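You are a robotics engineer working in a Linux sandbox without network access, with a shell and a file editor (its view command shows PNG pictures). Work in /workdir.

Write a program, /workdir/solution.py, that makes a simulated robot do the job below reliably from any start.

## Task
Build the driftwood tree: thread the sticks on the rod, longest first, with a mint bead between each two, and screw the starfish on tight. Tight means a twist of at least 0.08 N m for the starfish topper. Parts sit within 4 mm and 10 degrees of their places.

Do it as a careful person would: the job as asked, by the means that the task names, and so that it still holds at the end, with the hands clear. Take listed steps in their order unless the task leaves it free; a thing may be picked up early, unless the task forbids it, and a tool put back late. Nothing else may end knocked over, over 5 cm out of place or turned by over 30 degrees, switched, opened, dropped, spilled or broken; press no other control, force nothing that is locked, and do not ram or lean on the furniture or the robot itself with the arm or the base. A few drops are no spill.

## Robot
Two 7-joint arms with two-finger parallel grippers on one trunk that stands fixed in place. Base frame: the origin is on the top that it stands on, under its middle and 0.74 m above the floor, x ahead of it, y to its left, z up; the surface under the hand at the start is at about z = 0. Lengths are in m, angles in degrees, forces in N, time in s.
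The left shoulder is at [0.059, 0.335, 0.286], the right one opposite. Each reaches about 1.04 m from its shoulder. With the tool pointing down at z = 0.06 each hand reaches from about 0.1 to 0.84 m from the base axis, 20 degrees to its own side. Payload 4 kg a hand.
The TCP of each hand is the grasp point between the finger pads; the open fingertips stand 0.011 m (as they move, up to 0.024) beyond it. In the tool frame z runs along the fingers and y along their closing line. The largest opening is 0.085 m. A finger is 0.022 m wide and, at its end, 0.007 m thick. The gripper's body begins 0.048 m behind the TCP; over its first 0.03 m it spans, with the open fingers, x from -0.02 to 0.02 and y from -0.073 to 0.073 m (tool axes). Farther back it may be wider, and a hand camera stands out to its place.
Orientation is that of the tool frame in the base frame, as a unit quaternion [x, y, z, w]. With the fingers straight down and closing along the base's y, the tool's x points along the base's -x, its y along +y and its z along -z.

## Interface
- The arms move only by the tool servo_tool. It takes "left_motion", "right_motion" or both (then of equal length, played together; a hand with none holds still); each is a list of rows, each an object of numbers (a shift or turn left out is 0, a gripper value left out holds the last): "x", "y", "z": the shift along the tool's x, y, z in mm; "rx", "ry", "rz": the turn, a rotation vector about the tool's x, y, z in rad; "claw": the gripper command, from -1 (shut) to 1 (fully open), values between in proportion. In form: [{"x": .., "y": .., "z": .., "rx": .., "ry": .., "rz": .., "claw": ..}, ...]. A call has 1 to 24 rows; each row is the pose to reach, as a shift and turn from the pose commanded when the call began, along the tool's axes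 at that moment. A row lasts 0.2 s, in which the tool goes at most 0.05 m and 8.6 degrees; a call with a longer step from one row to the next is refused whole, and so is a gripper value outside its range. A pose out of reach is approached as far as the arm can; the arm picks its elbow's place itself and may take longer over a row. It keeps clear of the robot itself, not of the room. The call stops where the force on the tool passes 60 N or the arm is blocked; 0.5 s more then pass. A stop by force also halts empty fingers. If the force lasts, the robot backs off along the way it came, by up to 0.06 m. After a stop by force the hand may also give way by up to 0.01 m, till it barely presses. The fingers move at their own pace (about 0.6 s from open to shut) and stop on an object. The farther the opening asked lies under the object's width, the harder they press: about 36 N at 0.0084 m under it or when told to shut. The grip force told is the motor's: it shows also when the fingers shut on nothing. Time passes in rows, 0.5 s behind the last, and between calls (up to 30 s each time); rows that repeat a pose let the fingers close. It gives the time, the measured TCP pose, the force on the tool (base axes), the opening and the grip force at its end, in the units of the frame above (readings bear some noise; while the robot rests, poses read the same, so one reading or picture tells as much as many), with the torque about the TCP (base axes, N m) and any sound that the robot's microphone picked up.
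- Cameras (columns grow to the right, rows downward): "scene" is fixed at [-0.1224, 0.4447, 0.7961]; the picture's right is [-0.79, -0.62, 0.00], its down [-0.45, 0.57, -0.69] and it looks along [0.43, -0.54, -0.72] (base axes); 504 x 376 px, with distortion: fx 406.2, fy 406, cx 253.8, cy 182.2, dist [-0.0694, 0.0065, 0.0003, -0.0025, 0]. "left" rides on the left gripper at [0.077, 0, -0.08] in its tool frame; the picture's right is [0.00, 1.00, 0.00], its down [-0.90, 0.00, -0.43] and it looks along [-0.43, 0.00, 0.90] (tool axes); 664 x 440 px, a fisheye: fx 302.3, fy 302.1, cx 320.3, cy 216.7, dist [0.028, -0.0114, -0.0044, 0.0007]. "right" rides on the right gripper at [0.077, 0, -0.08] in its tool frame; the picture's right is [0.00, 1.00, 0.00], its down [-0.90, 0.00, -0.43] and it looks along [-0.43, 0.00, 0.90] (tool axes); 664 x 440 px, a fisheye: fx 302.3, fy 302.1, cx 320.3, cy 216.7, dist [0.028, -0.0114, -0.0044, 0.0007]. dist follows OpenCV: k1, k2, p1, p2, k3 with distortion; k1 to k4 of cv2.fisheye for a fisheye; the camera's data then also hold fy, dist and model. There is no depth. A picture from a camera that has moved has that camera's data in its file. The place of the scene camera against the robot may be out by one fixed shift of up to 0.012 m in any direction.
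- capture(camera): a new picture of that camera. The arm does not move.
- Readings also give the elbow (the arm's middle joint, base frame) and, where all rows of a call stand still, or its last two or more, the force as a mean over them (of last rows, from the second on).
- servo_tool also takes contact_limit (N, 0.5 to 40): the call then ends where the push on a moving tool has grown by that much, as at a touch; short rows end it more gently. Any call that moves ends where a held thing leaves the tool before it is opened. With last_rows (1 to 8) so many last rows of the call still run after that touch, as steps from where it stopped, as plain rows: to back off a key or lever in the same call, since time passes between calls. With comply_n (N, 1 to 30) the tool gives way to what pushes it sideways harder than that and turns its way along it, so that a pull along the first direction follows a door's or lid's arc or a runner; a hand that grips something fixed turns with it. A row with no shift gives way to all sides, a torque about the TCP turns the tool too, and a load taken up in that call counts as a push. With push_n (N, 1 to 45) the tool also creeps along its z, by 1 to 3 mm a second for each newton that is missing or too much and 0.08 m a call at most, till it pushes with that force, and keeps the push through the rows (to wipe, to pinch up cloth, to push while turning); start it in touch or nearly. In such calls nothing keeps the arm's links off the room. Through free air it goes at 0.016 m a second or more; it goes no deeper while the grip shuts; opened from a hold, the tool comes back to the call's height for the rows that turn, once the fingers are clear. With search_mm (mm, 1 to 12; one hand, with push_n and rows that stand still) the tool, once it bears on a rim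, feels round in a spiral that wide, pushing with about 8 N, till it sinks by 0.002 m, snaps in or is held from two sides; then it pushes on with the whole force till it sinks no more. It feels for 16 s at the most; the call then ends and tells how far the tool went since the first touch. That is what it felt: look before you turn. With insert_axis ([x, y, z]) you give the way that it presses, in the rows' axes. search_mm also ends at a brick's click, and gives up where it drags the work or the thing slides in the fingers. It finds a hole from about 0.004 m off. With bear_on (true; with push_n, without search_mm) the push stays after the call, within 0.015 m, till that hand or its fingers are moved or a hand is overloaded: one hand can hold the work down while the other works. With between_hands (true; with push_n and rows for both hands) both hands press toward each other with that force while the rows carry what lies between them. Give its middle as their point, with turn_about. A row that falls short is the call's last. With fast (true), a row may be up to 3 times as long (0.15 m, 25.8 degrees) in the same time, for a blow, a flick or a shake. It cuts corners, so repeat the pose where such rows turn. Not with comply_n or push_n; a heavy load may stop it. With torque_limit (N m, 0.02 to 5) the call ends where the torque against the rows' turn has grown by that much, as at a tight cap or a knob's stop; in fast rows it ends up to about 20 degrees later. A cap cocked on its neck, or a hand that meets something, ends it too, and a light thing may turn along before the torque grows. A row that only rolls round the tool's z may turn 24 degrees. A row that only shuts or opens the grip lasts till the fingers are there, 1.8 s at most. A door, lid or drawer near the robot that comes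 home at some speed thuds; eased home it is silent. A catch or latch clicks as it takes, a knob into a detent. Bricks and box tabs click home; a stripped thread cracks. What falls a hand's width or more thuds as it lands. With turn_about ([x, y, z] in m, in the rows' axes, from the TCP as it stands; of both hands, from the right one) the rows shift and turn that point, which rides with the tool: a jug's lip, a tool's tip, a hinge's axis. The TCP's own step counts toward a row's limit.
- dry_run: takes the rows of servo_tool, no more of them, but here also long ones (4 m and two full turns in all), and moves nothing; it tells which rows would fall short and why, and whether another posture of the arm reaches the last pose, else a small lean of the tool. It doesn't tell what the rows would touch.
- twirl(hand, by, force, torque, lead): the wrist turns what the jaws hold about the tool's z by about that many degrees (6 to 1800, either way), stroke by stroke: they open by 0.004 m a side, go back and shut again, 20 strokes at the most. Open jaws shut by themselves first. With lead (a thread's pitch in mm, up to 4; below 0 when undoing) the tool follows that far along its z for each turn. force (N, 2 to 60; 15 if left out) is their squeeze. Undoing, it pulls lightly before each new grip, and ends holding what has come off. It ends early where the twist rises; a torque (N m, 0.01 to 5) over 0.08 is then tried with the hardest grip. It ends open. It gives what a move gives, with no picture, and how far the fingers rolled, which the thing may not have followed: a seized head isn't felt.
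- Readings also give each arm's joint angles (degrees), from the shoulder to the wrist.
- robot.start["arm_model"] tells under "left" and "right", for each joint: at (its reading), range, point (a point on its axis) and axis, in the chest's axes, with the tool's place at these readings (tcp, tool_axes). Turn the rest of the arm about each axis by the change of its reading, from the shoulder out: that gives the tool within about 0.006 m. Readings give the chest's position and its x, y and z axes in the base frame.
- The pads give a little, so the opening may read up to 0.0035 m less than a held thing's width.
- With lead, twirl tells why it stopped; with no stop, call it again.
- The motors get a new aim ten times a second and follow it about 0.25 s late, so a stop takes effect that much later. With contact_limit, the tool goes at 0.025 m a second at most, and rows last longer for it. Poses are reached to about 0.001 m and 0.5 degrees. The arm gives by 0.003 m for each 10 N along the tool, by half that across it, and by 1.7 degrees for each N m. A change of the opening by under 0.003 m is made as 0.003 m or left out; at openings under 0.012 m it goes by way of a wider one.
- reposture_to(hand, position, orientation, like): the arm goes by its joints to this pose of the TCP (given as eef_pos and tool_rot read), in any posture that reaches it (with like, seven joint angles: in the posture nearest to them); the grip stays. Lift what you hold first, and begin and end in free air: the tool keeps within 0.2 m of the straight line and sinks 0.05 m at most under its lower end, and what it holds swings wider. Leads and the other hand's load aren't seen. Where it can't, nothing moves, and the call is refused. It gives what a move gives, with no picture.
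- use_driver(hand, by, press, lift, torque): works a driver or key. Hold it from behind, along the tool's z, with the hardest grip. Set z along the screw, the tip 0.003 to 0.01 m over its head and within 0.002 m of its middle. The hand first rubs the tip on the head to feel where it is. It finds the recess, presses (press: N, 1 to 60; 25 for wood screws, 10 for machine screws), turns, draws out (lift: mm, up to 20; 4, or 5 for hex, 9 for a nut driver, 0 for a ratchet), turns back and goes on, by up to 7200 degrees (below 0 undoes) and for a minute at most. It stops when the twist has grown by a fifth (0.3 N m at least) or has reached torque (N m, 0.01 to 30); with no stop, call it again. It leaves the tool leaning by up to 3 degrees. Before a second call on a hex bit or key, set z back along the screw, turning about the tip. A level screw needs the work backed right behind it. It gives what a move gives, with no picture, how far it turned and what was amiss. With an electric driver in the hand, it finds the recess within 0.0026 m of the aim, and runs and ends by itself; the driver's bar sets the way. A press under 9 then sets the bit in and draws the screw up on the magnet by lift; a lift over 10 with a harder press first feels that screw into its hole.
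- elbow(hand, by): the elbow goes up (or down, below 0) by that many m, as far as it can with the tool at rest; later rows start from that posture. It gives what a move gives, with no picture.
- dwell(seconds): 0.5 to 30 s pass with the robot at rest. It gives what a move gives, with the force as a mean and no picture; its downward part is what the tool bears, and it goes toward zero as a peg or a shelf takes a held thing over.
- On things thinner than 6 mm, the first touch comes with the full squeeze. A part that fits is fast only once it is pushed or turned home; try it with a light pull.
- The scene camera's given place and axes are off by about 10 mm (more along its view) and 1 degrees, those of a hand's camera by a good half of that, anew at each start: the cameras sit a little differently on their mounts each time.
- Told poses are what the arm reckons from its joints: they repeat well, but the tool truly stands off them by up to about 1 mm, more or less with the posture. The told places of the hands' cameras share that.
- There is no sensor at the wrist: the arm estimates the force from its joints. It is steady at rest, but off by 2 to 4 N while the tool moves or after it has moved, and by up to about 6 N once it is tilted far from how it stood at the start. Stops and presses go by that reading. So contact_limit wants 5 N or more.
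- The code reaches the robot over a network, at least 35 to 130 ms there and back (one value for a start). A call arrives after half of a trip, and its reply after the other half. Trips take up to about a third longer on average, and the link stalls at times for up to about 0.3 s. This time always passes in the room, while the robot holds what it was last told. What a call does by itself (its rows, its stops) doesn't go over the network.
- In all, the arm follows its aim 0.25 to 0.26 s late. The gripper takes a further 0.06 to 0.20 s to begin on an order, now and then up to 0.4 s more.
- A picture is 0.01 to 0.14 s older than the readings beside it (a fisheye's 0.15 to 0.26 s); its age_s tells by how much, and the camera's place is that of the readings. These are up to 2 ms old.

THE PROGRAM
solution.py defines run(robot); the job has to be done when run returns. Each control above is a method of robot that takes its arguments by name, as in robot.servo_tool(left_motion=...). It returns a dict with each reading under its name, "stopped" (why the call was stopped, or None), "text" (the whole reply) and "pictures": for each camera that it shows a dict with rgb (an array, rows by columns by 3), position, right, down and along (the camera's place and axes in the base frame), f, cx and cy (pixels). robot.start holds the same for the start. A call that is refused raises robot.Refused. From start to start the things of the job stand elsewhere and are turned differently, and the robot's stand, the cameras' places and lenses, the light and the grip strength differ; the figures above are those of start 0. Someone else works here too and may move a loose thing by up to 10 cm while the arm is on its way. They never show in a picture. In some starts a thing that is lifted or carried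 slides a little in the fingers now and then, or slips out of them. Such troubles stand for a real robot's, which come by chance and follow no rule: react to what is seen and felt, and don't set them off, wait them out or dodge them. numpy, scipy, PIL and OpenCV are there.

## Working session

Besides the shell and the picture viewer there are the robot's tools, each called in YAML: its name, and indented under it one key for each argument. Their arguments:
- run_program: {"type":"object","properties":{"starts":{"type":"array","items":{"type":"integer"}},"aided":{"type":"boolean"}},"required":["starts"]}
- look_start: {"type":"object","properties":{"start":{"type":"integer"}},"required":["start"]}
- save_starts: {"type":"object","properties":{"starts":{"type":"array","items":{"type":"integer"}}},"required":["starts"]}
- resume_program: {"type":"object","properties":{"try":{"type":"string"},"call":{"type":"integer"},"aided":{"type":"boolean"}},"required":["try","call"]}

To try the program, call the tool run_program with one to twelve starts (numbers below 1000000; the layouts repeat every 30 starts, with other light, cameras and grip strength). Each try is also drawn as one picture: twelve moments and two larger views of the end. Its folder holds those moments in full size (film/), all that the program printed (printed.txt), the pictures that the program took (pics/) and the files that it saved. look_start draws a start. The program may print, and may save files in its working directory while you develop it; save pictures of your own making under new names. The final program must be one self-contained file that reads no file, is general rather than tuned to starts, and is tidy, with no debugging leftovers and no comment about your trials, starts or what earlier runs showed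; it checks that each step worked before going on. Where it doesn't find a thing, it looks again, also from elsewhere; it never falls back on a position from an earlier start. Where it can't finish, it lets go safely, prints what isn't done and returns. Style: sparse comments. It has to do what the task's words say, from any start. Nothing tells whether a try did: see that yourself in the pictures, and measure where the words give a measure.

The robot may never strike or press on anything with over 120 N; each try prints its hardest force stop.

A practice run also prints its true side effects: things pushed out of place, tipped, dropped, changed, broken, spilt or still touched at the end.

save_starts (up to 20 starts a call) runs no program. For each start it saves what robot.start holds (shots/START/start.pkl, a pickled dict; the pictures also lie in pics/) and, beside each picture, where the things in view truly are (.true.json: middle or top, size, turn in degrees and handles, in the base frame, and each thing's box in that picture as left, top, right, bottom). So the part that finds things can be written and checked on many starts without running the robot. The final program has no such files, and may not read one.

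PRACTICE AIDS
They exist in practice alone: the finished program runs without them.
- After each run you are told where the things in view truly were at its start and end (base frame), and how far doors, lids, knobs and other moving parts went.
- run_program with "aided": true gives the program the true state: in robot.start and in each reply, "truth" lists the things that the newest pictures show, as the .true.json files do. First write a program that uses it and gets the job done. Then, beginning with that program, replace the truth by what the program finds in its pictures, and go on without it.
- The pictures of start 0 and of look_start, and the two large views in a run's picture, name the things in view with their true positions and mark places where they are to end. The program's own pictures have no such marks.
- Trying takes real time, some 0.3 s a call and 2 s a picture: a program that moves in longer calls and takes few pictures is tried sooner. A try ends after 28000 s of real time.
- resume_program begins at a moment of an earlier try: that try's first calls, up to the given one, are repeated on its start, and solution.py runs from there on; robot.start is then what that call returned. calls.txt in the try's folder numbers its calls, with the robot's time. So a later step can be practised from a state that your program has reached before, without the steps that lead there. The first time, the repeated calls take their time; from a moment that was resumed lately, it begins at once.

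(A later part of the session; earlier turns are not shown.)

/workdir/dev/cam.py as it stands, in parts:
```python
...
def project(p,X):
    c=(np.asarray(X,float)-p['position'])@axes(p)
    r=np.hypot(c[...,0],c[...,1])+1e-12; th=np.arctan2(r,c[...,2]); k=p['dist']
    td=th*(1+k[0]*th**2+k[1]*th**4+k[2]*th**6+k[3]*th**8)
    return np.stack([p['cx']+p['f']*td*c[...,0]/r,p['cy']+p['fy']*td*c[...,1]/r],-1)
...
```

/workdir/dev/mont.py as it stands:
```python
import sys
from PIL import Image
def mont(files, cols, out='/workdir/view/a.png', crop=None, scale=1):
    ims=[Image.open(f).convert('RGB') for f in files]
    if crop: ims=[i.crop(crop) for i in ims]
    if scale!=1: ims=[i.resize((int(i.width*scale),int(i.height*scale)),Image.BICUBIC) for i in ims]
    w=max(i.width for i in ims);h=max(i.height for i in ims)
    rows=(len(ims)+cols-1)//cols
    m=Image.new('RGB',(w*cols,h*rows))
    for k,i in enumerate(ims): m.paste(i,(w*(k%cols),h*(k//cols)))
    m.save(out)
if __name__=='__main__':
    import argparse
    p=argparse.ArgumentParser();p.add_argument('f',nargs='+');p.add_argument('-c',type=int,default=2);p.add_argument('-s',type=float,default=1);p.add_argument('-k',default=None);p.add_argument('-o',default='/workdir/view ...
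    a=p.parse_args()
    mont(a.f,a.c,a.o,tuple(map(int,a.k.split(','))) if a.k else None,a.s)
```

View /workdir/view/a.png

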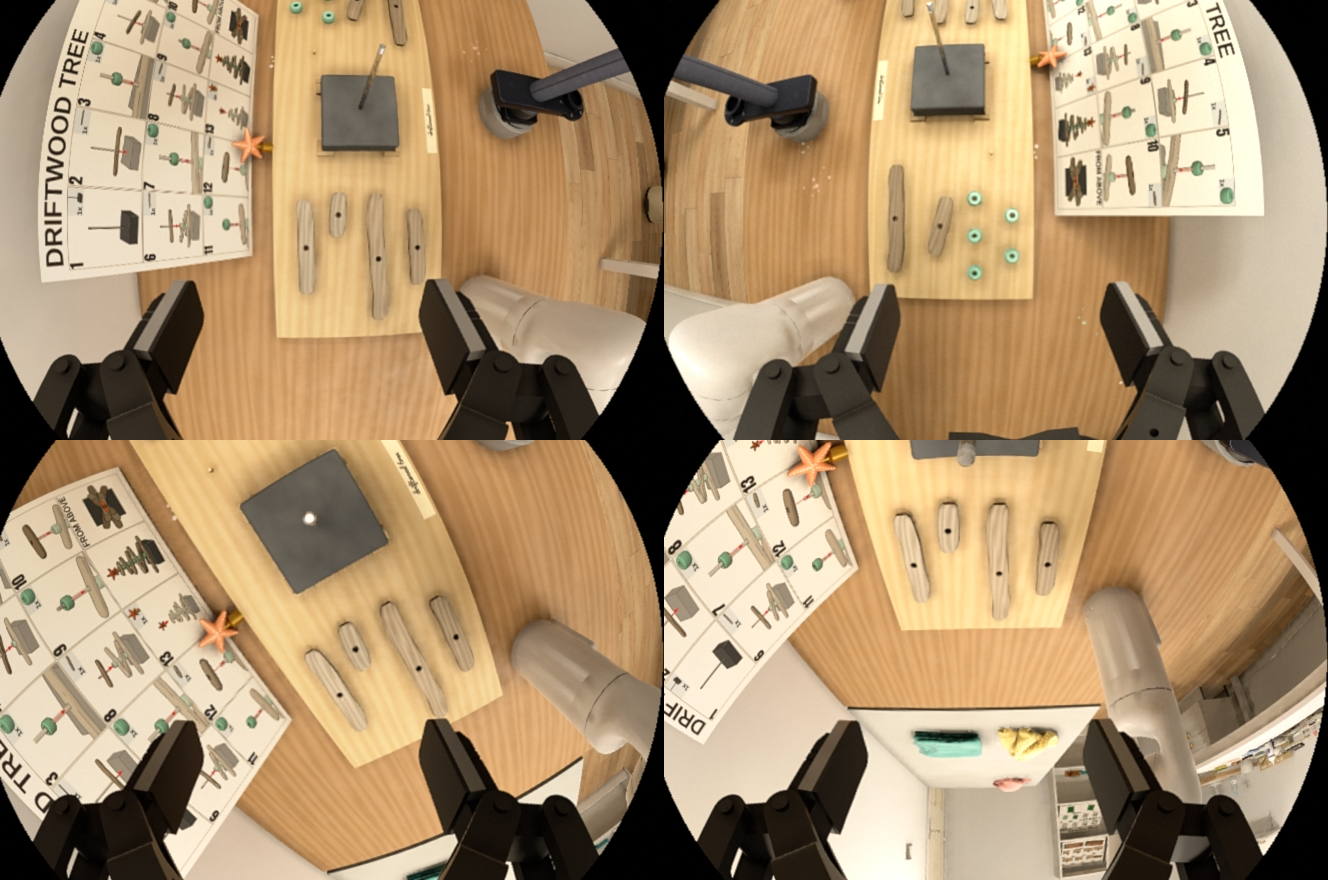

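```bash
cd /workdir; python3 dev/mont.py runs/006_start5/my_00_side.png runs/006_start5/my_01_front.png runs/006_start5/my_07_bead25c.png runs/006_start5/my_09_held2.png runs/006_start5/my_10_in.png runs/006_start5/my_11_dropped.png -c 2 -o view/a.png; python3 dev/mont.py runs/007_start5/my_00_above.png runs/007_start5/my_02_shut.png runs/007_start5/my_04_over.png runs/007_start5/my_05_on.png runs/004_start5/my_06_beads.png runs/004_start5/my_08_stick.png -c 2 -o view/b.png; cat dev/ex3.py; cat runs/006_start5/printed.txt | cut -c1-260
```

```text
def run(robot):
    np.set_printoptions(suppress=True)
    g = Rig(robot)
    bx, by = 0.268, 0.03
    rep(g,'left', [0.36, 0.40, 0.33], down(90))
    rep(g,'right', [0.36, -0.20, 0.30], down(-90))
    rep(g,'right', [0.36, -0.20, 0.30], down(-220))
    rep(g,'right', [0.36, -0.12, 0.36], down(90, 65))
    rep(g,'left', [0.34, 0.08, 0.26], down(180)); g.move('left', claw=-0.45, hold=3); g.snap('right', 'side')
    g.move('left', [0.36, 0.08, 0.26], down(90)); g.snap('right', 'front')
    g.move('left', [0.36, 0.08, 0.26], down(90), claw=1, hold=3); g.snap('right', 'frontopen')
    g.move('left', [0.36, 0.40, 0.33], down(90))
    rep(g,'right', [bx, by, 0.26], down(110, 28)); g.snap('right', 'rod28')
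    g.move('right', [bx+0.06, by-0.16, 0.24], down(100, 28))
    g.move('right', [bx+0.055, by-0.115, 0.09], down(100, 28)); g.snap('right', 'star28')
    print(g.last['right_elbow'])
    rep(g,'right', [bx+0.04, by-0.295, 0.12], down(120, 25)); g.snap('right', 'bead25')
    g.move('right', [bx+0.042, by-0.299, 0.08], down(120, 25), claw=0)
    g.move('right', [bx+0.042, by-0.299, 0.040], down(120, 25), step=0.01, contact_limit=8); g.snap('right', 'bead25b')
    g.move('right', claw=-1, hold=4); g.snap('right', 'bead25c')
    g.move('right', [bx+0.042, by-0.299, 0.1], down(120, 25))
    rep(g,'right', [bx+0.06, by-0.2, 0.26], down(110, 25))
    g.move('right', [bx+0.0015, by-0.004, 0.26], down(110, 25)); o=g.snap('right', 'held')
    print([t for t in o['truth'] if t['centre'][2]>0.15])
    g.move('right', [bx+0.0015, by-0.004, 0.25], down(110, 25)); o=g.snap('right', 'held2')
    print([t for t in o['truth'] if t['centre'][2]>0.15])
    R=g.pose('right')[1]
    o=g.servo('right',[{}]*3,push_n=5,search_mm=5,insert_axis=list(R.T@[0,0,-1.]))
    print(o['text'])
    o=g.snap('right', 'in')
    print([t for t in o['truth'] if t['centre'][2]>0.14])
    o=g.move('right', claw=0, hold=5); print([l for l in o['text'].split('\n') if not l.startswith(('left','right_','chest'))])
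    o=g.snap('right', 'dropped')
rep left [0.36, 0.4, 0.33] want [-13.   0.  -0. 102.   0.  78. 103.] [0.061 0.33  0.707] got [-19.   0.  -6. 102.   0.  78. 104.] [0.0599, 0.336, 0.707] [-0.4  0.2  0.1] None t 3.3
rep right [0.36, -0.2, 0.3] want [ 23.   4.  -0. 104.   0.  72.  67.] [ 0.085 -0.319  0.706] got [ 15.   4.  -8. 104.   1.  72.  66.] [0.0891, -0.328, 0.706] [ 0.2 -0.4  0.3] None t 7.8
rep right [0.36, -0.2, 0.3] want [ 23.   4.  -0. 104.   0.  72. -63.] [ 0.085 -0.319  0.706] got [ 20.   4.  -3. 104.   0.  72. -63.] [0.0869, -0.3259, 0.706] [ 0.1  0.3 -0.1] None t 15.1
rep right [0.36, -0.12, 0.36] want [-13.  10.   0. 122. -63.  83. -47.] [ 0.132 -0.347  0.7  ] got [-12.  10.   2. 122. -63.  83. -47.] [0.1299, -0.3501, 0.7001] [ 0.1  0.  -0.5] None t 19.0
rep left [0.34, 0.08, 0.26] want [ 42.  12.  -0. 102.   0.  66. -42.] [0.126 0.271 0.697] got [ 41.  12.  -1. 102.   0.  66. -42.] [0.1308, 0.276, 0.697] [ 0.4  0.4 -0.4] None t 27.0
move left [0.3404 0.0804 0.2596] err mm [0.  0.1 0. ] deg [-0.11 -0.    0.  ] None t 29.0 F [-0.9, 1.1, 1.2] w 0.0237 J [40.8, 12.2, -0.8, 101.8, 0.2, 66.0, -41.7] []
move left [0.36 0.08 0.26] err mm [-0.5 -0.6  0.3] deg [-0.   -0.32  0.  ] None t 32.3 F [-2.2, -1.6, 0.5] w 0.0239 J [28.1, 14.6, -14.9, 99.1, 4.3, 66.5, 45.7] []
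move left [0.36 0.08 0.26] err mm [ 0.1 -0.2  0.1] deg [0.08 0.24 0.  ] None t 33.8 F [-1.2, -1.7, 1.5] w 0.0853 J [27.9, 15.0, -14.8, 98.6, 4.1, 67.1, 46.1] []
move left [0.36 0.4  0.33] err mm [-0.1  0.3 -0.6] deg [-0.16  0.   -0.16] None t 36.5 F [-0.9, -2.0, -0.4] w 0.0853 J [-5.6, -0.1, 8.1, 102.5, -0.2, 77.6, 103.8] []
rep right [0.268, 0.03, 0.26] want [ 41.  10.  -0. 112. -34.  52. -91.] [ 0.116 -0.281  0.7  ] got [ 39.  10.  -2. 112. -33.  52. -92.] [0.122, -0.2861, 0.6998] [0.  0.3 0.2] None t 39.6
move right [ 0.328 -0.13   0.24 ] err mm [-0.3 -1.   0.6] deg [-0.06 -0.31 -0.05] None t 41.5 F [-1.1, 2.1, 0.8] w 0.0853 J [19.5, 6.1, 9.7, 121.1, -34.8, 57.9, -69.6] []
move right [ 0.323 -0.085  0.09 ] err mm [-0.1  0.  -0.3] deg [-0.07  0.1  -0.36] None t 43.1 F [-1.1, 1.1, 1.1] w 0.0853 J [20.4, 27.8, 1.3, 131.9, -63.5, 31.8, -41.1] []
[0.2461, -0.2669, 0.658]
rep right [0.308, -0.265, 0.12] want [ -9.  23.   0. 128. -26.  49. -31.] [ 0.22  -0.355  0.674] got [ -8.  22.   1. 128. -26.  49. -30.] [0.2181, -0.3591, 0.6751] [-0.4 -0.3  0.2] None t 45.8
move right [ 0.31  -0.269  0.08 ] err mm [ 0.2  0.4 -0.1] deg [-0.01  0.48  0.08] None t 47.1 F [-0.3, 0.4, 1.0] w 0.0424 J [-9.7, 29.4, -0.3, 129.2, -28.8, 42.0, -25.6] []
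move right [ 0.31  -0.269  0.04 ] err mm [-0.2  0.1 -0.4] deg [-0.11 -0.14  0.03] None t 49.5 F [-0.4, 0.7, 1.5] w 0.0424 J [-11.6, 36.1, -2.8, 130.8, -32.6, 33.7, -20.3] []
move right [ 0.3098 -0.2689  0.0396] err mm [0.1 0.  0.1] deg [0. 0. 0.] None t 51.6 F [-0.3, 0.7, 1.4] w 0.0216 J [-11.6, 36.0, -2.8, 130.8, -32.6, 33.7, -20.3] []
move right [ 0.31  -0.269  0.1  ] err mm [-0.2 -0.5  0.1] deg [-0.01 -0.2   0.01] None t 52.9 F [1.1, 0.6, -1.4] w 0.0216 J [-9.3, 25.8, 0.6, 128.7, -27.6, 45.5, -27.1] []
rep right [0.328, -0.17, 0.26] want [  7.   6.  -0. 115. -27.  67. -64.] [ 0.106 -0.325  0.704] got [  5.   6.  -1. 115. -26.  67. -64.] [0.108, -0.331, 0.7041] [0.1 0.2 0.1] None t 55.5
move right [0.2695 0.026  0.26  ] err mm [-0.1  0.6 -1.3] deg [-0.1  -0.22 -0.28] None t 57.5 F [-0.1, -0.5, -0.1] w 0.0216 J [29.6, 10.9, -15.3, 110.2, -25.4, 51.2, -100.0] []
[{'name': 'mint barrel bead', 'centre': [0.268, 0.031, 0.239], 'size': [0.023, 0.022, 0.016], 'yaw': -107.0, 'tilt': 3, 'foot_top_z': [0.231, 0.248]}]
move right [0.2695 0.026  0.25  ] err mm [ 0.8 -0.7 -0.2] deg [-0.09  0.25  0.24] None t 58.6 F [-0.9, 0.7, 1.9] w 0.0216 J [29.1, 11.9, -15.3, 110.9, -26.1, 50.3, -98.2] []
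[{'name': 'mint barrel bead', 'centre': [0.269, 0.03, 0.231], 'size': [0.023, 0.022, 0.016], 'yaw': -106.0, 'tilt': 3, 'foot_top_z': [0.222, 0.239]}]
time: 72.9
left_eef_pos: [0.3597, 0.4006, 0.3294]
left_tool_rot: [-0.706, 0.708, -0.001, -0.001]
left_wrist_force: [-1.2, -2.2, 0.1]
left_mean force: [-1.17, -2.17, 0.09]
left_torque: [0.16, -0.31, -0.05]
left_width: 0.0853
left_gripper_force: 0.1
left_joint angles: [-5.6, -0.1, 8.1, 102.5, -0.2, 77.6, 103.8]
left_elbow: [0.06, 0.335, 0.707]
right_eef_pos: [0.2697, 0.0259, 0.1699]
right_tool_rot: [0.8, -0.558, -0.181, -0.129]
right_wrist_force: [0.7, 0.6, 2.2]
right_mean force: [-0.35, 1.05, 3.15]
right_torque: [0.06, 0.03, 0.05]
right_width: 0.0216
right_gripper_force: 27.0
right_joint angles: [28.1, 19.9, -17.4, 119.4, -31.8, 34.8, -88.4]
right_elbow: [0.1871, -0.2679, 0.682]
right joints allow a turn about the tool's z of: [100.0, -360.0]
the right tool went since the first touch: [-0.0002, 0.0008, -0.0646]
chest position: [0.0001, -0.0001, 0.2857]
chest axes: [[1.0, 0.0, 0.0], [0.0, 1.0, 0.0], [0.0, 0.0, 1.0]]
[{'name': 'mint barrel bead', 'centre': [0.268, 0.03, 0.151], 'size': [0.023, 0.022, 0.016], 'yaw': -106.0, 'tilt': 2, 'foot_top_z': [0.142, 0.159]}]
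move right [0.2697 0.0259 0.1699] err mm [ 0.   0.  -0.1] deg [0. 0. 0.] None t 75.2 F [0.7, 0.6, 2.2] w 0.0428 J [28.1, 19.9, -17.4, 119.4, -31.8, 34.8, -88.4] []
['time: 75.2', "right joints allow a turn about the tool's z of: [100.0, -360.0]", 'heard: thud']
```

View /workdir/view/a.png

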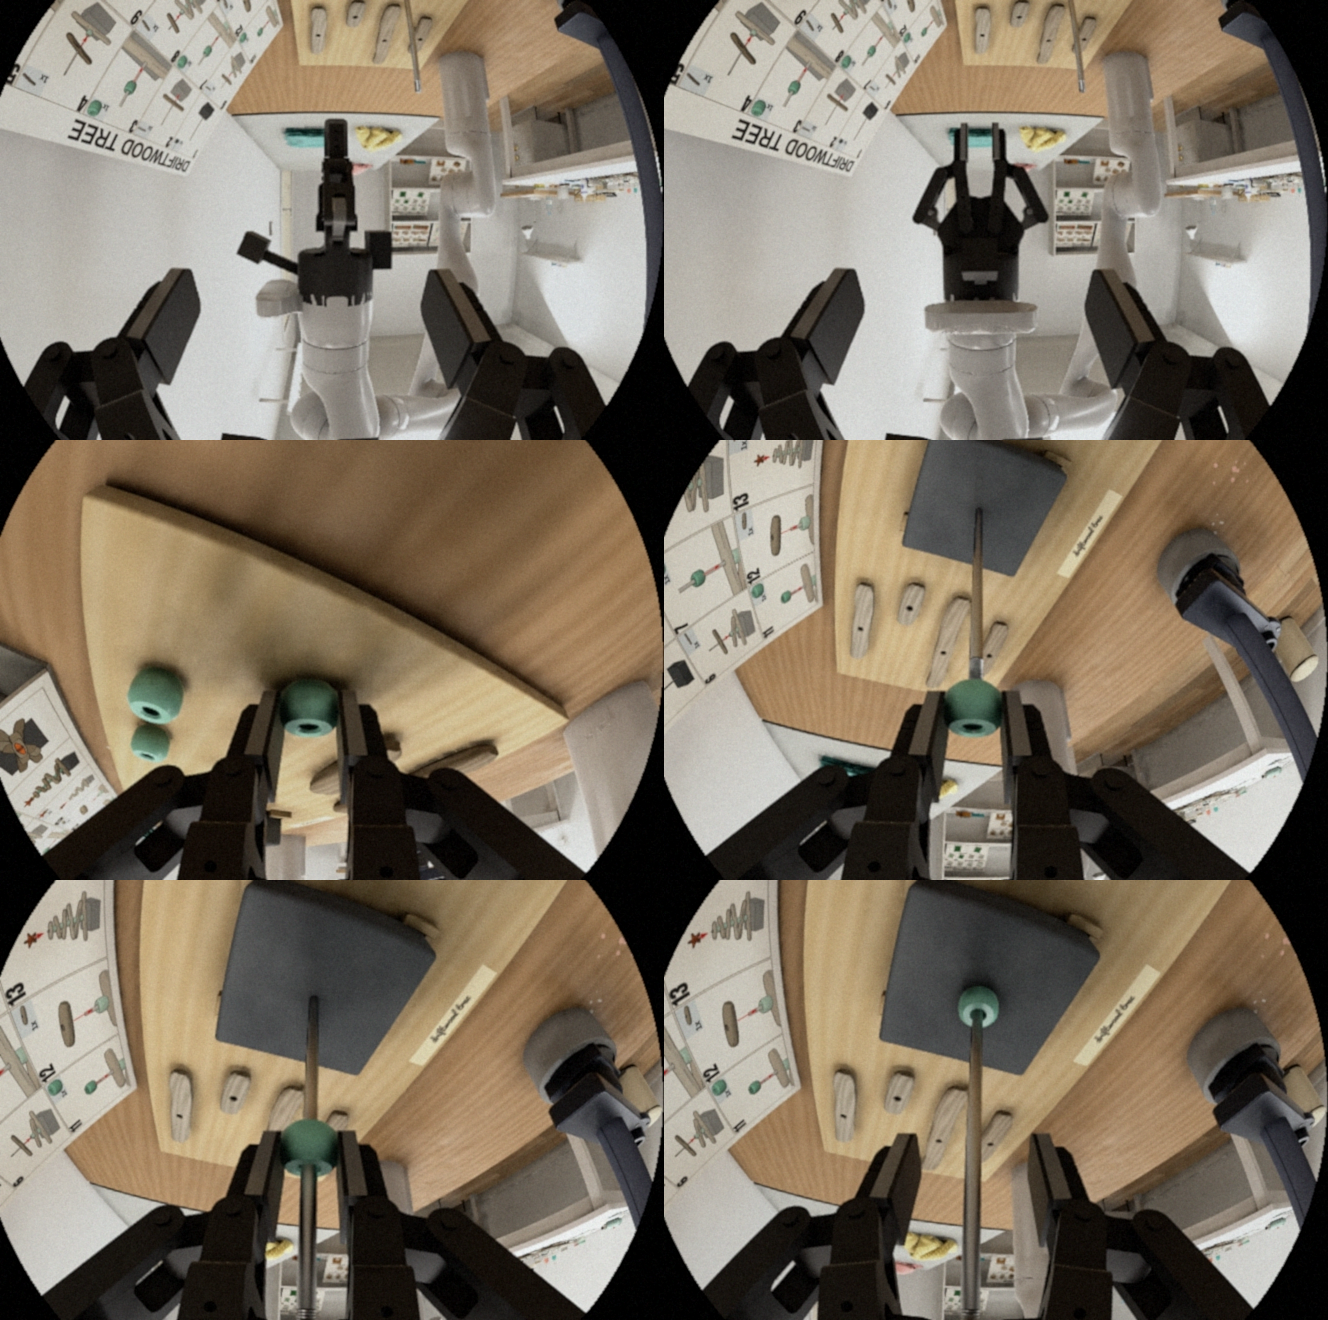

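View /workdir/view/b.png

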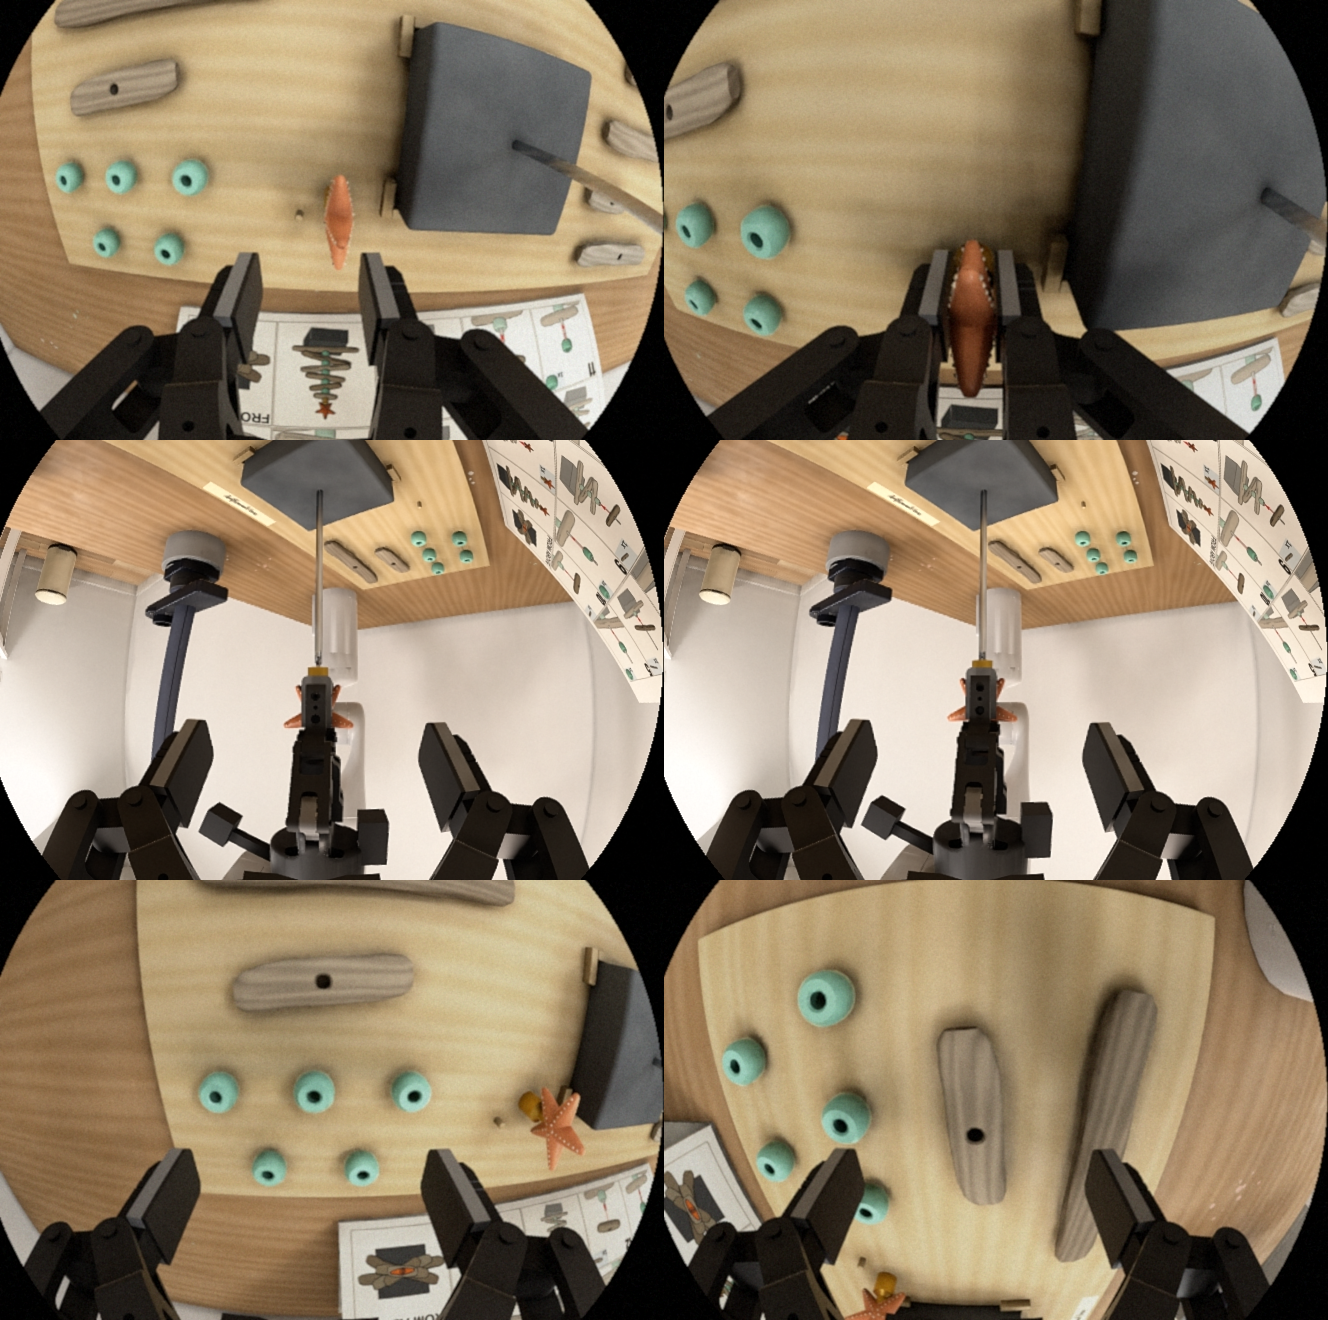

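```bash
cd /workdir; mkdir -p src; cat > src/a_geom.py <<'EOF'
"""Builds the driftwood tree: sticks and beads onto the rod, then the starfish."""
import itertools
from dataclasses import dataclass

import cv2
import numpy as np
from scipy.optimize import least_squares
from scipy.spatial.transform import Rotation

# The kit, in metres. FAN is each stick's turn in the leaflet's view from above.
BOARD_SIZE, BOARD_TOP = (0.26, 0.68), 0.012
FOOT_SIZE, FOOT_TOP, ROD_TOP = 0.11, 0.052, 0.218
STICK_LENGTHS = (0.190, 0.165, 0.140, 0.115, 0.090, 0.065)
STICK_WIDTH, STICK_HEIGHT = 0.025, 0.013
BEAD_WIDTH, BEAD_HEIGHT = 0.022, 0.016
STAR_SIZE = (0.054, 0.016, 0.064)
FAN = (8, -24, 20, -10, 28, -6)

# The robot. A pose is x, y, z of the TCP, then yaw (the heading from the camera
# to the fingers), lean (above 0 the camera is low) and roll, in degrees.
SIDES = {"left": 1, "right": -1}
UPPER_ARM, FOREARM, HAND = 0.4208, 0.3143, 0.3095
PAD_HALF = 0.011
CAMERA_AT = np.array([0.077, 0.0, -0.08])
UP = np.array([0.0, 0.0, 1.0])
FINGERS_DOWN = np.diag([-1.0, 1.0, -1.0])


class Trouble(Exception):
    """A step did not work."""


def wrap(angle, period=360.0):
    return (angle + period / 2) % period - period / 2


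def unit(v):
    return v / np.linalg.norm(v, axis=-1, keepdims=True)


def heading(yaw):
    return np.array([np.cos(np.radians(yaw)), np.sin(np.radians(yaw)), 0.0])


def bearing(v):
    return float(np.degrees(np.arctan2(v[1], v[0])))


def turned(yaw, pitch=0.0, roll=0.0):
    return Rotation.from_euler("ZYX", [yaw, pitch, roll], degrees=True).as_matrix()


def tool_axes(pose):
    angles = np.asarray(pose, float)[..., 3:] * [1, -1, 1]
    return Rotation.from_euler("ZYX", angles, degrees=True).as_matrix() @ FINGERS_DOWN


def pose_from(position, axes):
    angles = Rotation.from_matrix(axes @ FINGERS_DOWN).as_euler("ZYX", degrees=True)
    return np.r_[position, angles * [1, -1, 1]]


def pose_with(tool_point, place, yaw, lean, roll=0.0):
    """The pose that brings a point of the tool to a place."""
    pose = np.r_[place, yaw, lean, roll].astype(float)
    pose[:3] -= tool_axes(pose) @ tool_point
    return pose


def shifted(pose, by):
    return np.r_[pose[:3] + by, pose[3:]]


def finger_tip(width):
    return np.sqrt(0.057 ** 2 - (width / 2 - 0.006) ** 2) - 0.033


def hand_balls(width):
    """Balls (x, y, z, radius) that cover the hand, in the tool frame."""
    half, tip = 500 * width, 1000 * finger_tip(width)
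    balls = [(-43, 0, -104, 25), (84, 0, -100, 24), (55, 0, -112, 14)]
    balls += [(58, y, -155, 28) for y in (-22, 22)]
    balls += [(0, y, z, 22) for y in (-28, 0, 28) for z in (-68, -90)]
    balls += [(0, 0, z, 47) for z in (-130, -170, -215, -260, -310)]
    for s in (1, -1):
        balls += [(x, s * (half + 3.5), tip - back, 4) for x in (-8, 0, 8) for back in (3.5, 12, 21, 30)]
        for x in (-7, 7):
            balls += [(x, s * (half + 12), tip - 45, 10), (x, s * (half + 25), tip - 48, 10),
                      (x, s * (38 + 0.55 * half), tip - 68, 11), (x, s * (53 + 0.25 * half), -64, 12)]
    return np.array(balls) / 1000


def arm_posture(side, poses):
    """Elbow, wrist and the room left to the joints' limits (degrees), with the elbow up."""
    axes = tool_axes(poses)
    shoulder = np.array([0.06, 0.33 * side, 0.2858])
    wrist = poses[:, :3] - HAND * axes[:, :, 2]
    span = np.linalg.norm(wrist - shoulder, axis=1, keepdims=True)
    out = (wrist - shoulder) / span
    hinge = unit(np.cross(UP, out))
    along = np.minimum((UPPER_ARM ** 2 - FOREARM ** 2 + span ** 2) / (2 * span), UPPER_ARM)
    elbow = shoulder + along * out + np.sqrt(UPPER_ARM ** 2 - along ** 2) * np.cross(out, hinge)
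    fore = unit(wrist - elbow)
    t = np.stack([np.cross(hinge, fore), hinge, fore], 1) @ axes
    twist = np.degrees(np.arctan2(t[:, 1, 2], t[:, 0, 2]))
    bend = np.degrees(np.arccos(np.clip(t[:, 2, 2], -1, 1)))
    spin = np.degrees(np.arctan2(-t[:, 2, 1], t[:, 2, 0]))
    span = span[:, 0]
    room = np.min([500 * (span - 0.256), 500 * (0.69 - span), 500 * (wrist[:, 0] - 0.1),
                   130 - abs(twist), 2 * (bend - 10), 112 - bend, 135 - abs(spin)], 0)
    return shoulder, elbow, wrist, room


def box_gaps(balls, boxes):
    """The least gap between each set of balls (sets, balls, 4) and the boxes (centre, axes, size)."""
    gaps = np.full(len(balls), np.inf)
    for centre, axes, size in boxes:
        over = abs((balls[..., :3] - centre) @ axes) - np.asarray(size) / 2
        gap = np.linalg.norm(np.maximum(over, 0), axis=-1) + np.minimum(over.max(-1), 0)
        gaps = np.minimum(gaps, (gap - balls[..., 3]).min(-1))
    return gaps


EOF
cat > dev/t1.py <<'EOF'
import sys; sys.path.insert(0,'dev'); exec(open('src/a_geom.py').read())
import pickle, cam
L=pickle.load(open('runs/006_start5/log.pkl','rb'))
outs=[]
for l in L[:3]:
    p=l['pictures']['right']; R=Rotation.from_quat(l['left_tool_rot']).as_matrix(); t=np.array(l['left_eef_pos'])
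    ax=0 if l['name']=='side' else 1
    a=np.arange(-120,120,0.5)/1000; b=np.arange(-220,50,0.5)/1000
    G=t+a[None,:,None]*R[:,ax]+b[:,None,None]*R[:,2]
    uv=cam.project(p,G).astype(np.float32)
    im=cv2.remap(p['rgb'],uv[...,0],uv[...,1],cv2.INTER_CUBIC)
    im=(255*(im/255.)**0.6).astype(np.uint8)
    for q in hand_balls(l['left_width']):
        cv2.circle(im,(int((q[ax]+0.12)*2000),int((q[2]+0.22)*2000)),int(q[3]*2000),(255,0,0),1)
    outs.append(im)
cv2.imwrite('view/a.png',np.hstack(outs)[...,::-1])
import json,glob
for s in range(30):
    T=json.load(open(glob.glob(f'shots/{s}/pics/*scene*.true.json')[0]))['things']
    for f in glob.glob(f'shots/{s}/pics/*.true.json'): T+=json.load(open(f))['things']
    b=[t for t in T if 'board' in t['name']][0]['centre']; st=[t for t in T if 'starfish' in t['name']][0]
    print(s,b[:2],np.round((np.array(st['centre'])-b)*1000)[:2],st['centre'][2],st['yaw'],st['tilt'],end=' | ')
EOF
python3 dev/t1.py
```

```text
0 [0.268, -0.02] [  29. -138.] 0.044 -36.0 0 | 1 [0.268, 0.03] [114.   2.] 0.044 -72.0 0 | 2 [0.268, 0.08] [140. -26.] 0.032 87.0 0 | 3 [0.318, -0.02] [112. -97.] 0.044 176.0 0 | 4 [0.268, 0.03] [ 113. -140.] 0.044 15.0 0 | 5 [0.268, 0.03] [ 51. -92.] 0.044 3.0 0 | 6 [0.268, 0.03] [97. -1.] 0.044 173.0 0 | 7 [0.268, 0.03] [  92. -119.] 0.044 -36.0 0 | 8 [0.318, 0.03] [116.  61.] 0.044 33.0 0 | 9 [0.268, -0.02] [ 83. -49.] 0.044 -94.0 0 | 10 [0.268, 0.03] [ 78. -78.] 0.044 5.0 0 | 11 [0.268, -0.07] [ 97. -17.] 0.044 97.0 0 | 12 [0.368, -0.07] [  92. -113.] 0.044 -3.0 0 | 13 [0.268, -0.02] [  64. -143.] 0.044 -22.0 0 | 14 [0.368, 0.03] [ 128. -120.] 0.044 73.0 0 | 15 [0.268, 0.03] [ 114. -155.] 0.044 -81.0 0 | 16 [0.268, 0.08] [108.  38.] 0.044 -134.0 0 | 17 [0.318, 0.03] [ 98. -13.] 0.044 -108.0 0 | 18 [0.268, 0.03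] [159.  46.] 0.027 -100.0 55 | 19 [0.268, -0.07] [  97. -157.] 0.044 -161.0 0 | 20 [0.318, 0.03] [ 162. -152.] 0.025 79.0 53 | 21 [0.268, 0.03] [  22. -115.] 0.044 105.0 0 | 22 [0.318, 0.08] [ 94. -89.] 0.044 -106.0 0 | 23 [0.268, 0.08] [123. -42.] 0.044 -116.0 0 | 24 [0.318, -0.02] [ 95. -63.] 0.044 -142.0 0 | 25 [0.268, 0.03] [101. -74.] 0.044 89.0 0 | 26 [0.318, 0.03] [106. -41.] 0.044 29.0 0 | 27 [0.368, 0.13] [   9. -117.] 0.044 79.0 0 | 28 [0.268, 0.03] [  15. -110.] 0.044 176.0 0 | 29 [0.268, 0.08] [ 124. -129.] 0.044 -104.0 0 | 
```

View /workdir/view/a.png

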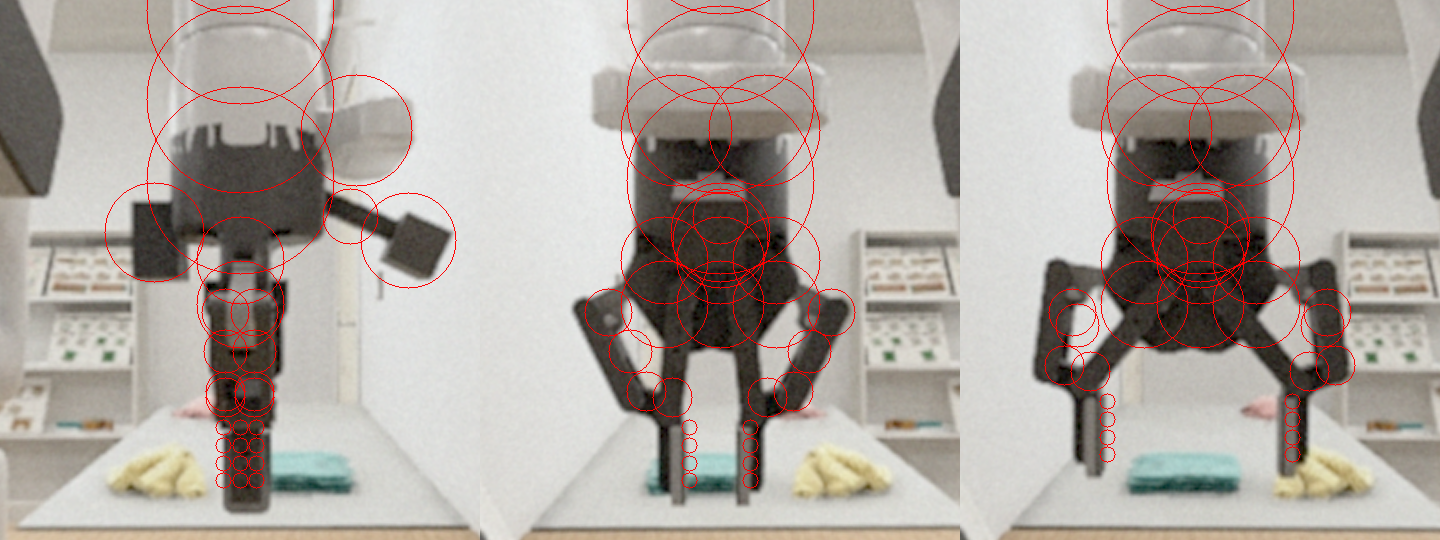

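```bash
cd /workdir; df -h . | tail -1; ls runs/006_start5/pics | head -12; python3 - <<'EOF'
s=open('/workdir/src/a_geom.py').read()
old=s[s.index("        balls += [(x, s * (half + 3.5)"):s.index("    return np.array(balls) / 1000")]
new='''        balls += [(x, s * (half + 3.5), tip - 3.5, 4) for x in (-8, 0, 8)]
        balls += [(x, s * (half + 7), tip - back, 7.5) for x in (-5, 5) for back in (12, 23, 35)]
        for x in (-7, 7):
            balls += [(x, s * (half + 12), tip - 49, 10), (x, s * (half + 25), tip - 52, 10),
                      (x, s * (38 + 0.55 * half), tip - 70, 11), (x, s * (53 + 0.25 * half), -70, 12)]
'''
open('/workdir/src/a_geom.py','w').write(s.replace(old,new))
EOF
cat > src/c_arm.py <<'EOF'
class Link:
    """The robot and its newest readings."""

    def __init__(self, robot):
        self.robot = robot
        self.state = robot.start

    def call(self, control, **arguments):
        try:
            self.state = getattr(self.robot, control)(**arguments)
        except self.robot.Refused as refusal:
            raise Trouble(f"{control} was refused: {refusal}") from refusal
        return self.state


def steps(start, goal, stride, swing=6.5):
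    """Poses from start (left out) to goal, at most a stride and a swing apart."""
    change = goal - start
    count = int(max(1, np.ceil(np.linalg.norm(change[:3]) / stride), np.ceil(np.linalg.norm(change[3:]) / swing)))
    return start + change * np.arange(1, count + 1)[:, None] / count


class Arm:
    def __init__(self, link, name):
        self.link, self.name, self.side = link, name, SIDES[name]
        self.mount = np.zeros(6)
        self.rod = None
        self.load = None

    def reading(self, key):
        return np.array(self.link.state[f"{self.name}_{key}"], float)

    @property
    def pose(self):
        return pose_from(self.reading("eef_pos"), Rotation.from_quat(self.reading("tool_rot")).as_matrix())

    @property
    def width(self):
        return float(self.reading("width"))

    def servo(self, rows, **options):
        """Plays rows and returns why they were stopped, or None."""
        return self.link.call("servo_tool", **{f"{self.name}_motion": rows}, **options)["stopped"]

    def follow(self, poses, **options):
        for batch in np.array_split(poses, -(-len(poses) // 24)):
            here = self.pose
            axes = tool_axes(here)
            shifts = 1000 * (batch[:, :3] - here[:3]) @ axes
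            turns = Rotation.from_matrix(axes.T @ tool_axes(batch)).as_rotvec()
            rows = [dict(zip(("x", "y", "z", "rx", "ry", "rz"), row)) for row in np.c_[shifts, turns].tolist()]
            stopped = self.servo(rows, **options)
            if stopped:
                return stopped
        return None

    def line(self, goal, stride=0.03, **options):
        here = self.pose
        return self.follow(steps(here, np.r_[goal[:3], here[3:] + wrap(goal[3:] - here[3:])], stride), **options)

    def settle(self, goal):
        for _ in range(3):
            if np.linalg.norm(goal[:3] - self.pose[:3]) < 0.0004:
                break
            self.line(goal)

    def open(self, width):
        self.servo([{"claw": float(min(1.0, width / 0.0425 - 1))}])

    def shut(self):
        self.servo([{"claw": -1.0}] * 2)

    def look(self):
        self.link.call("dwell", seconds=0.6)
        return View(self.link.robot.capture(camera=self.name)["pictures"][self.name], self.mount)


EOF
cat > src/d_bench.py <<'EOF'
def limb_box(a, b, width):
    along = unit(b - a)
    across = unit(np.cross(along, [0.3, 1.0, 0.1]))
    axes = np.c_[along, across, np.cross(along, across)]
    return (a + b) / 2, axes, (np.linalg.norm(b - a) + width, width, width)


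def block(x, y, size_x, size_y, bottom, top):
    return np.array([x, y, (bottom + top) / 2]), np.eye(3), (size_x, size_y, top - bottom)


class Bench:
    """What stands where, and the arms' ways between those things."""

    def __init__(self, arms):
        self.arms = arms
        self.middle = None
        self.leaflet = None
        self.loose = []
        self.stack = []

    def ground(self):
        return [block(0.3, 0, 3, 3, -0.5, 0), block(*self.middle, *BOARD_SIZE, 0, BOARD_TOP)]

    def tree(self):
        return [block(*self.middle, 0.008, 0.008, 0, ROD_TOP)] + [part.box for part in self.stack]

    def foot(self):
        return [block(*self.middle, FOOT_SIZE, FOOT_SIZE, 0, FOOT_TOP),
                block(*self.middle, FOOT_SIZE + 0.014, FOOT_SIZE + 0.014, 0, BOARD_TOP + 0.01)]

    def surroundings(self, arm, but=None):
        """The loose parts, the leaflet, the rest of the robot and the limits of the work space."""
        x, y = self.middle
        other = self.arms[0] if arm is self.arms[1] else self.arms[1]
        pose, elbow = other.pose, other.reading("elbow")
        axes = tool_axes(pose)
        boxes = [part.box for part in self.loose if part is not but]
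        boxes += [self.leaflet, block(x + 0.86, y, 1, 3, 0, 2), block(x, y - 1.14, 3, 1, 0, 2),
                  block(0, 0, 0.09, 0.09, 0, 1), block(0, 0, 0.18, 0.12, 0, 0.12),
                  block(0.06, 0.33, 0.1, 0.1, 0, 0.3), block(0.06, -0.33, 0.1, 0.1, 0, 0.3),
                  (pose[:3] + axes @ [0.02, 0, -0.15], axes, (0.2, 0.19, 0.38)),
                  limb_box(elbow, pose[:3] - HAND * axes[:, 2], 0.14),
                  limb_box(elbow, np.array([0.06, 0.33 * other.side, 0.29]), 0.14)]
        return boxes

    @staticmethod
    def leeway(arm, poses, balls, boxes):
        """For each pose, the gap to the boxes and the room left in the joints."""
        shoulder, elbow, wrist, room = arm_posture(arm.side, poses)
        hand = poses[:, None, :3] + balls[:, :3] @ tool_axes(poses).transpose(0, 2, 1)
        limbs = [elbow + t * (wrist - elbow) for t in (0, 0.25, 0.5, 0.75)] + [(2 * elbow + shoulder) / 3]
        centres = np.concatenate([hand, np.stack(limbs, 1)], 1)
        radii = np.broadcast_to(np.r_[balls[:, 3], [0.055] * len(limbs)][:, None], centres.shape[:2] + (1,))
        return box_gaps(np.concatenate([centres, radii], 2), boxes), room

    def route(self, arm, goal):
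        """Corners of a clear way from where the hand is to the goal."""
        start = arm.pose
        balls = hand_balls(arm.width)
        if arm.load is not None:
            balls = np.r_[balls, arm.load.balls]
        boxes = self.ground() + self.foot() + self.tree() + self.surroundings(arm)
        gaps, rooms = self.leeway(arm, np.array([start, goal]), balls, boxes)

        def clear(corners):
            poses = np.concatenate([steps(a, b, 0.012, 3.0) for a, b in zip(corners, corners[1:])])
            if arm_posture(arm.side, poses)[3].min() < min(0, rooms.min()) - 1:
                return False
            gone = np.cumsum(np.linalg.norm(np.diff(poses, axis=0, prepend=[start]) * REACH, axis=1))
            wanted = np.minimum(gaps[0] + 0.15 * gone, gaps[1] + 0.15 * (gone[-1] - gone)) - 0.004
            return (self.leeway(arm, poses, balls, boxes)[0] >= np.minimum(wanted, 0.018)).all()

        def length(corners):
            return np.linalg.norm(np.diff(corners, axis=0) * REACH, axis=1).sum()

        turn = wrap(goal[3] - start[3])
        ends = [np.r_[goal[:3], start[3] + t, goal[4:]] for t in (turn, turn - np.copysign(360, turn))]
        scatter = np.random.default_rng(0)
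        for spread in (0, 0.3, 0.6, 1, 1, 1):
            ways = []
            for end in ends:
                ways.append([start, end])
                for lift in (0, 0.03, 0.07) if spread == 0 else scatter.uniform(-0.15, 0.15, 60):
                    height = max(start[2], end[2]) + lift
                    up, over = (shifted(p, UP * max(0, height - p[2])) for p in (start, end))
                    via = (up + over) / 2 + spread * scatter.normal([0.04, 0, 0.06, 0, 0, 0], [0.09, 0.12, 0.08, 25, 22, 0])
                    ways += [[start, up, via, over, end], [start, up, via, end], [start, via, over, end]]
            for way in sorted(ways, key=length):
                if clear(way):
                    return way
        raise Trouble(f"the {arm.name} hand has no clear way")

    def travel(self, arm, goal):
        way = self.route(arm, goal)
        stride = 0.04 if arm.load is None else 0.025
        legs = [steps(a, b, stride) for a, b in zip(way, way[1:]) if not np.allclose(a, b)]
        stopped = arm.follow(np.concatenate(legs + [way[-1:]]))
        if stopped:
            raise Trouble(f"the {arm.name} hand was stopped: {stopped}")
        if np.linalg.norm(arm.pose[:3] - goal[:3]) > 0.008:
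            raise Trouble(f"the {arm.name} hand fell short")


EOF
sed -i 's/^UP = np.array/REACH = np.array([1, 1, 1, 0.003, 0.004, 0.004])  # about how far the hand sweeps per unit of a pose\nUP = np.array/' src/a_geom.py
grep -n "twirl\|rz" dev/ex6.py dev/ex7.py | head -20; tail -22 runs/010_start5/printed.txt | cut -c1-220
```

```text
/dev/vda        252G  1.8G   80G   3% /
000_left.json
000_left.png
000_right.json
000_right.png
000_scene.json
000_scene.png
010_right.json
010_right.png
013_right.json
013_right.png
015_right.json
015_right.png
dev/ex6.py:15:                o=g.servo('right',[dict(rz=np.radians(st*i)) for i in range(1,13)],torque_limit=lim); r.append(o['stopped'][11:17] if o['stopped'] else None)
dev/ex6.py:17:                g.servo('right',[dict(rz=w*i/8) for i in range(1,9)])
dev/ex6.py:23:        o=g.servo('right',[dict(rz=np.radians(7.5*i),z=0.5*i/24) for i in range(1,25)],torque_limit=0.25)
dev/ex6.py:27:        o=g.servo('right',[dict(rz=-np.radians(20*i)) for i in range(1,10)])
dev/ex6.py:31:        o=g.servo('right',[dict(rz=np.radians(1*i)) for i in range(1,4)]); print(extra(o),tq(g,6),o['right_width']); star(g,'x')
dev/ex7.py:12:        o=g.servo('right',[dict(rz=np.radians(7.5*i),z=0.5*i/24) for i in range(1,25)],torque_limit=0.33)
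dev/ex7.py:16:        if g.last['right_joint angles'][6]<-10: o=g.servo('right',[dict(rz=-np.radians(20*i)) for i in range(1,10)])
dev/ex7.py:21:        o=g.servo('right',[dict(rz=np.radians((0.4 if k<6 else 1.5)*i)) for i in range(1,4)]); print(extra(o),tq(g),o['right_width'],end=''); star(g,'x')
  twist -0.025
4 ['stopped in row 10 (right hand): the torque grew by the amount asked; t'] 0.2428 -9.6
  twist -0.005
5 ['stopped in row 16 (right hand): the torque grew by the amount asked; t'] 0.2425 -94.0
  twist 0.39
   TRUE [(0.243, 10.0, 0), (0.115, -91.0, 0)]
[] 0.46 0.0164   TRUE [(0.243, 10.0, 0), (0.115, -91.0, 0)]
[] 0.67 0.0168   TRUE [(0.243, 10.0, 0), (0.115, -91.0, 0)]
[] 0.705 0.0172   TRUE [(0.243, 10.0, 0), (0.115, -91.0, 0)]
[] 0.71 0.0176   TRUE [(0.243, 10.0, 0), (0.115, -91.0, 0)]
[] 0.68 0.0183   TRUE [(0.243, 10.0, 0), (0.115, -91.0, 0)]
[] 0.64 0.0192   TRUE [(0.243, 10.0, 0), (0.115, -91.0, 0)]
[] 0.7 0.0211   TRUE [(0.243, 10.0, 0), (0.115, -91.0, 0)]
[] 0.875 0.0237   TRUE [(0.243, 10.0, 0), (0.115, -91.0, 0)]
[] 0.92 0.0256   TRUE [(0.243, 10.0, 0), (0.115, -91.0, 0)]
[] 1.195 0.028   TRUE [(0.243, 10.0, 0), (0.115, -91.0, 0)]
[] 1.39 0.0308   TRUE [(0.243, 10.0, 0), (0.115, -91.0, 0)]
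[] 1.53 0.034   TRUE [(0.243, 10.0, 0), (0.115, -91.0, 0)]
[] 2.015 0.0368   TRUE [(0.243, 10.0, 0), (0.115, -91.0, 0)]
[] 2.38 0.04   TRUE [(0.243, 10.0, 0), (0.115, -91.0, 0)]
0.0
   TRUE [(0.243, 10.0, 0), (0.115, -91.0, 0)]
```

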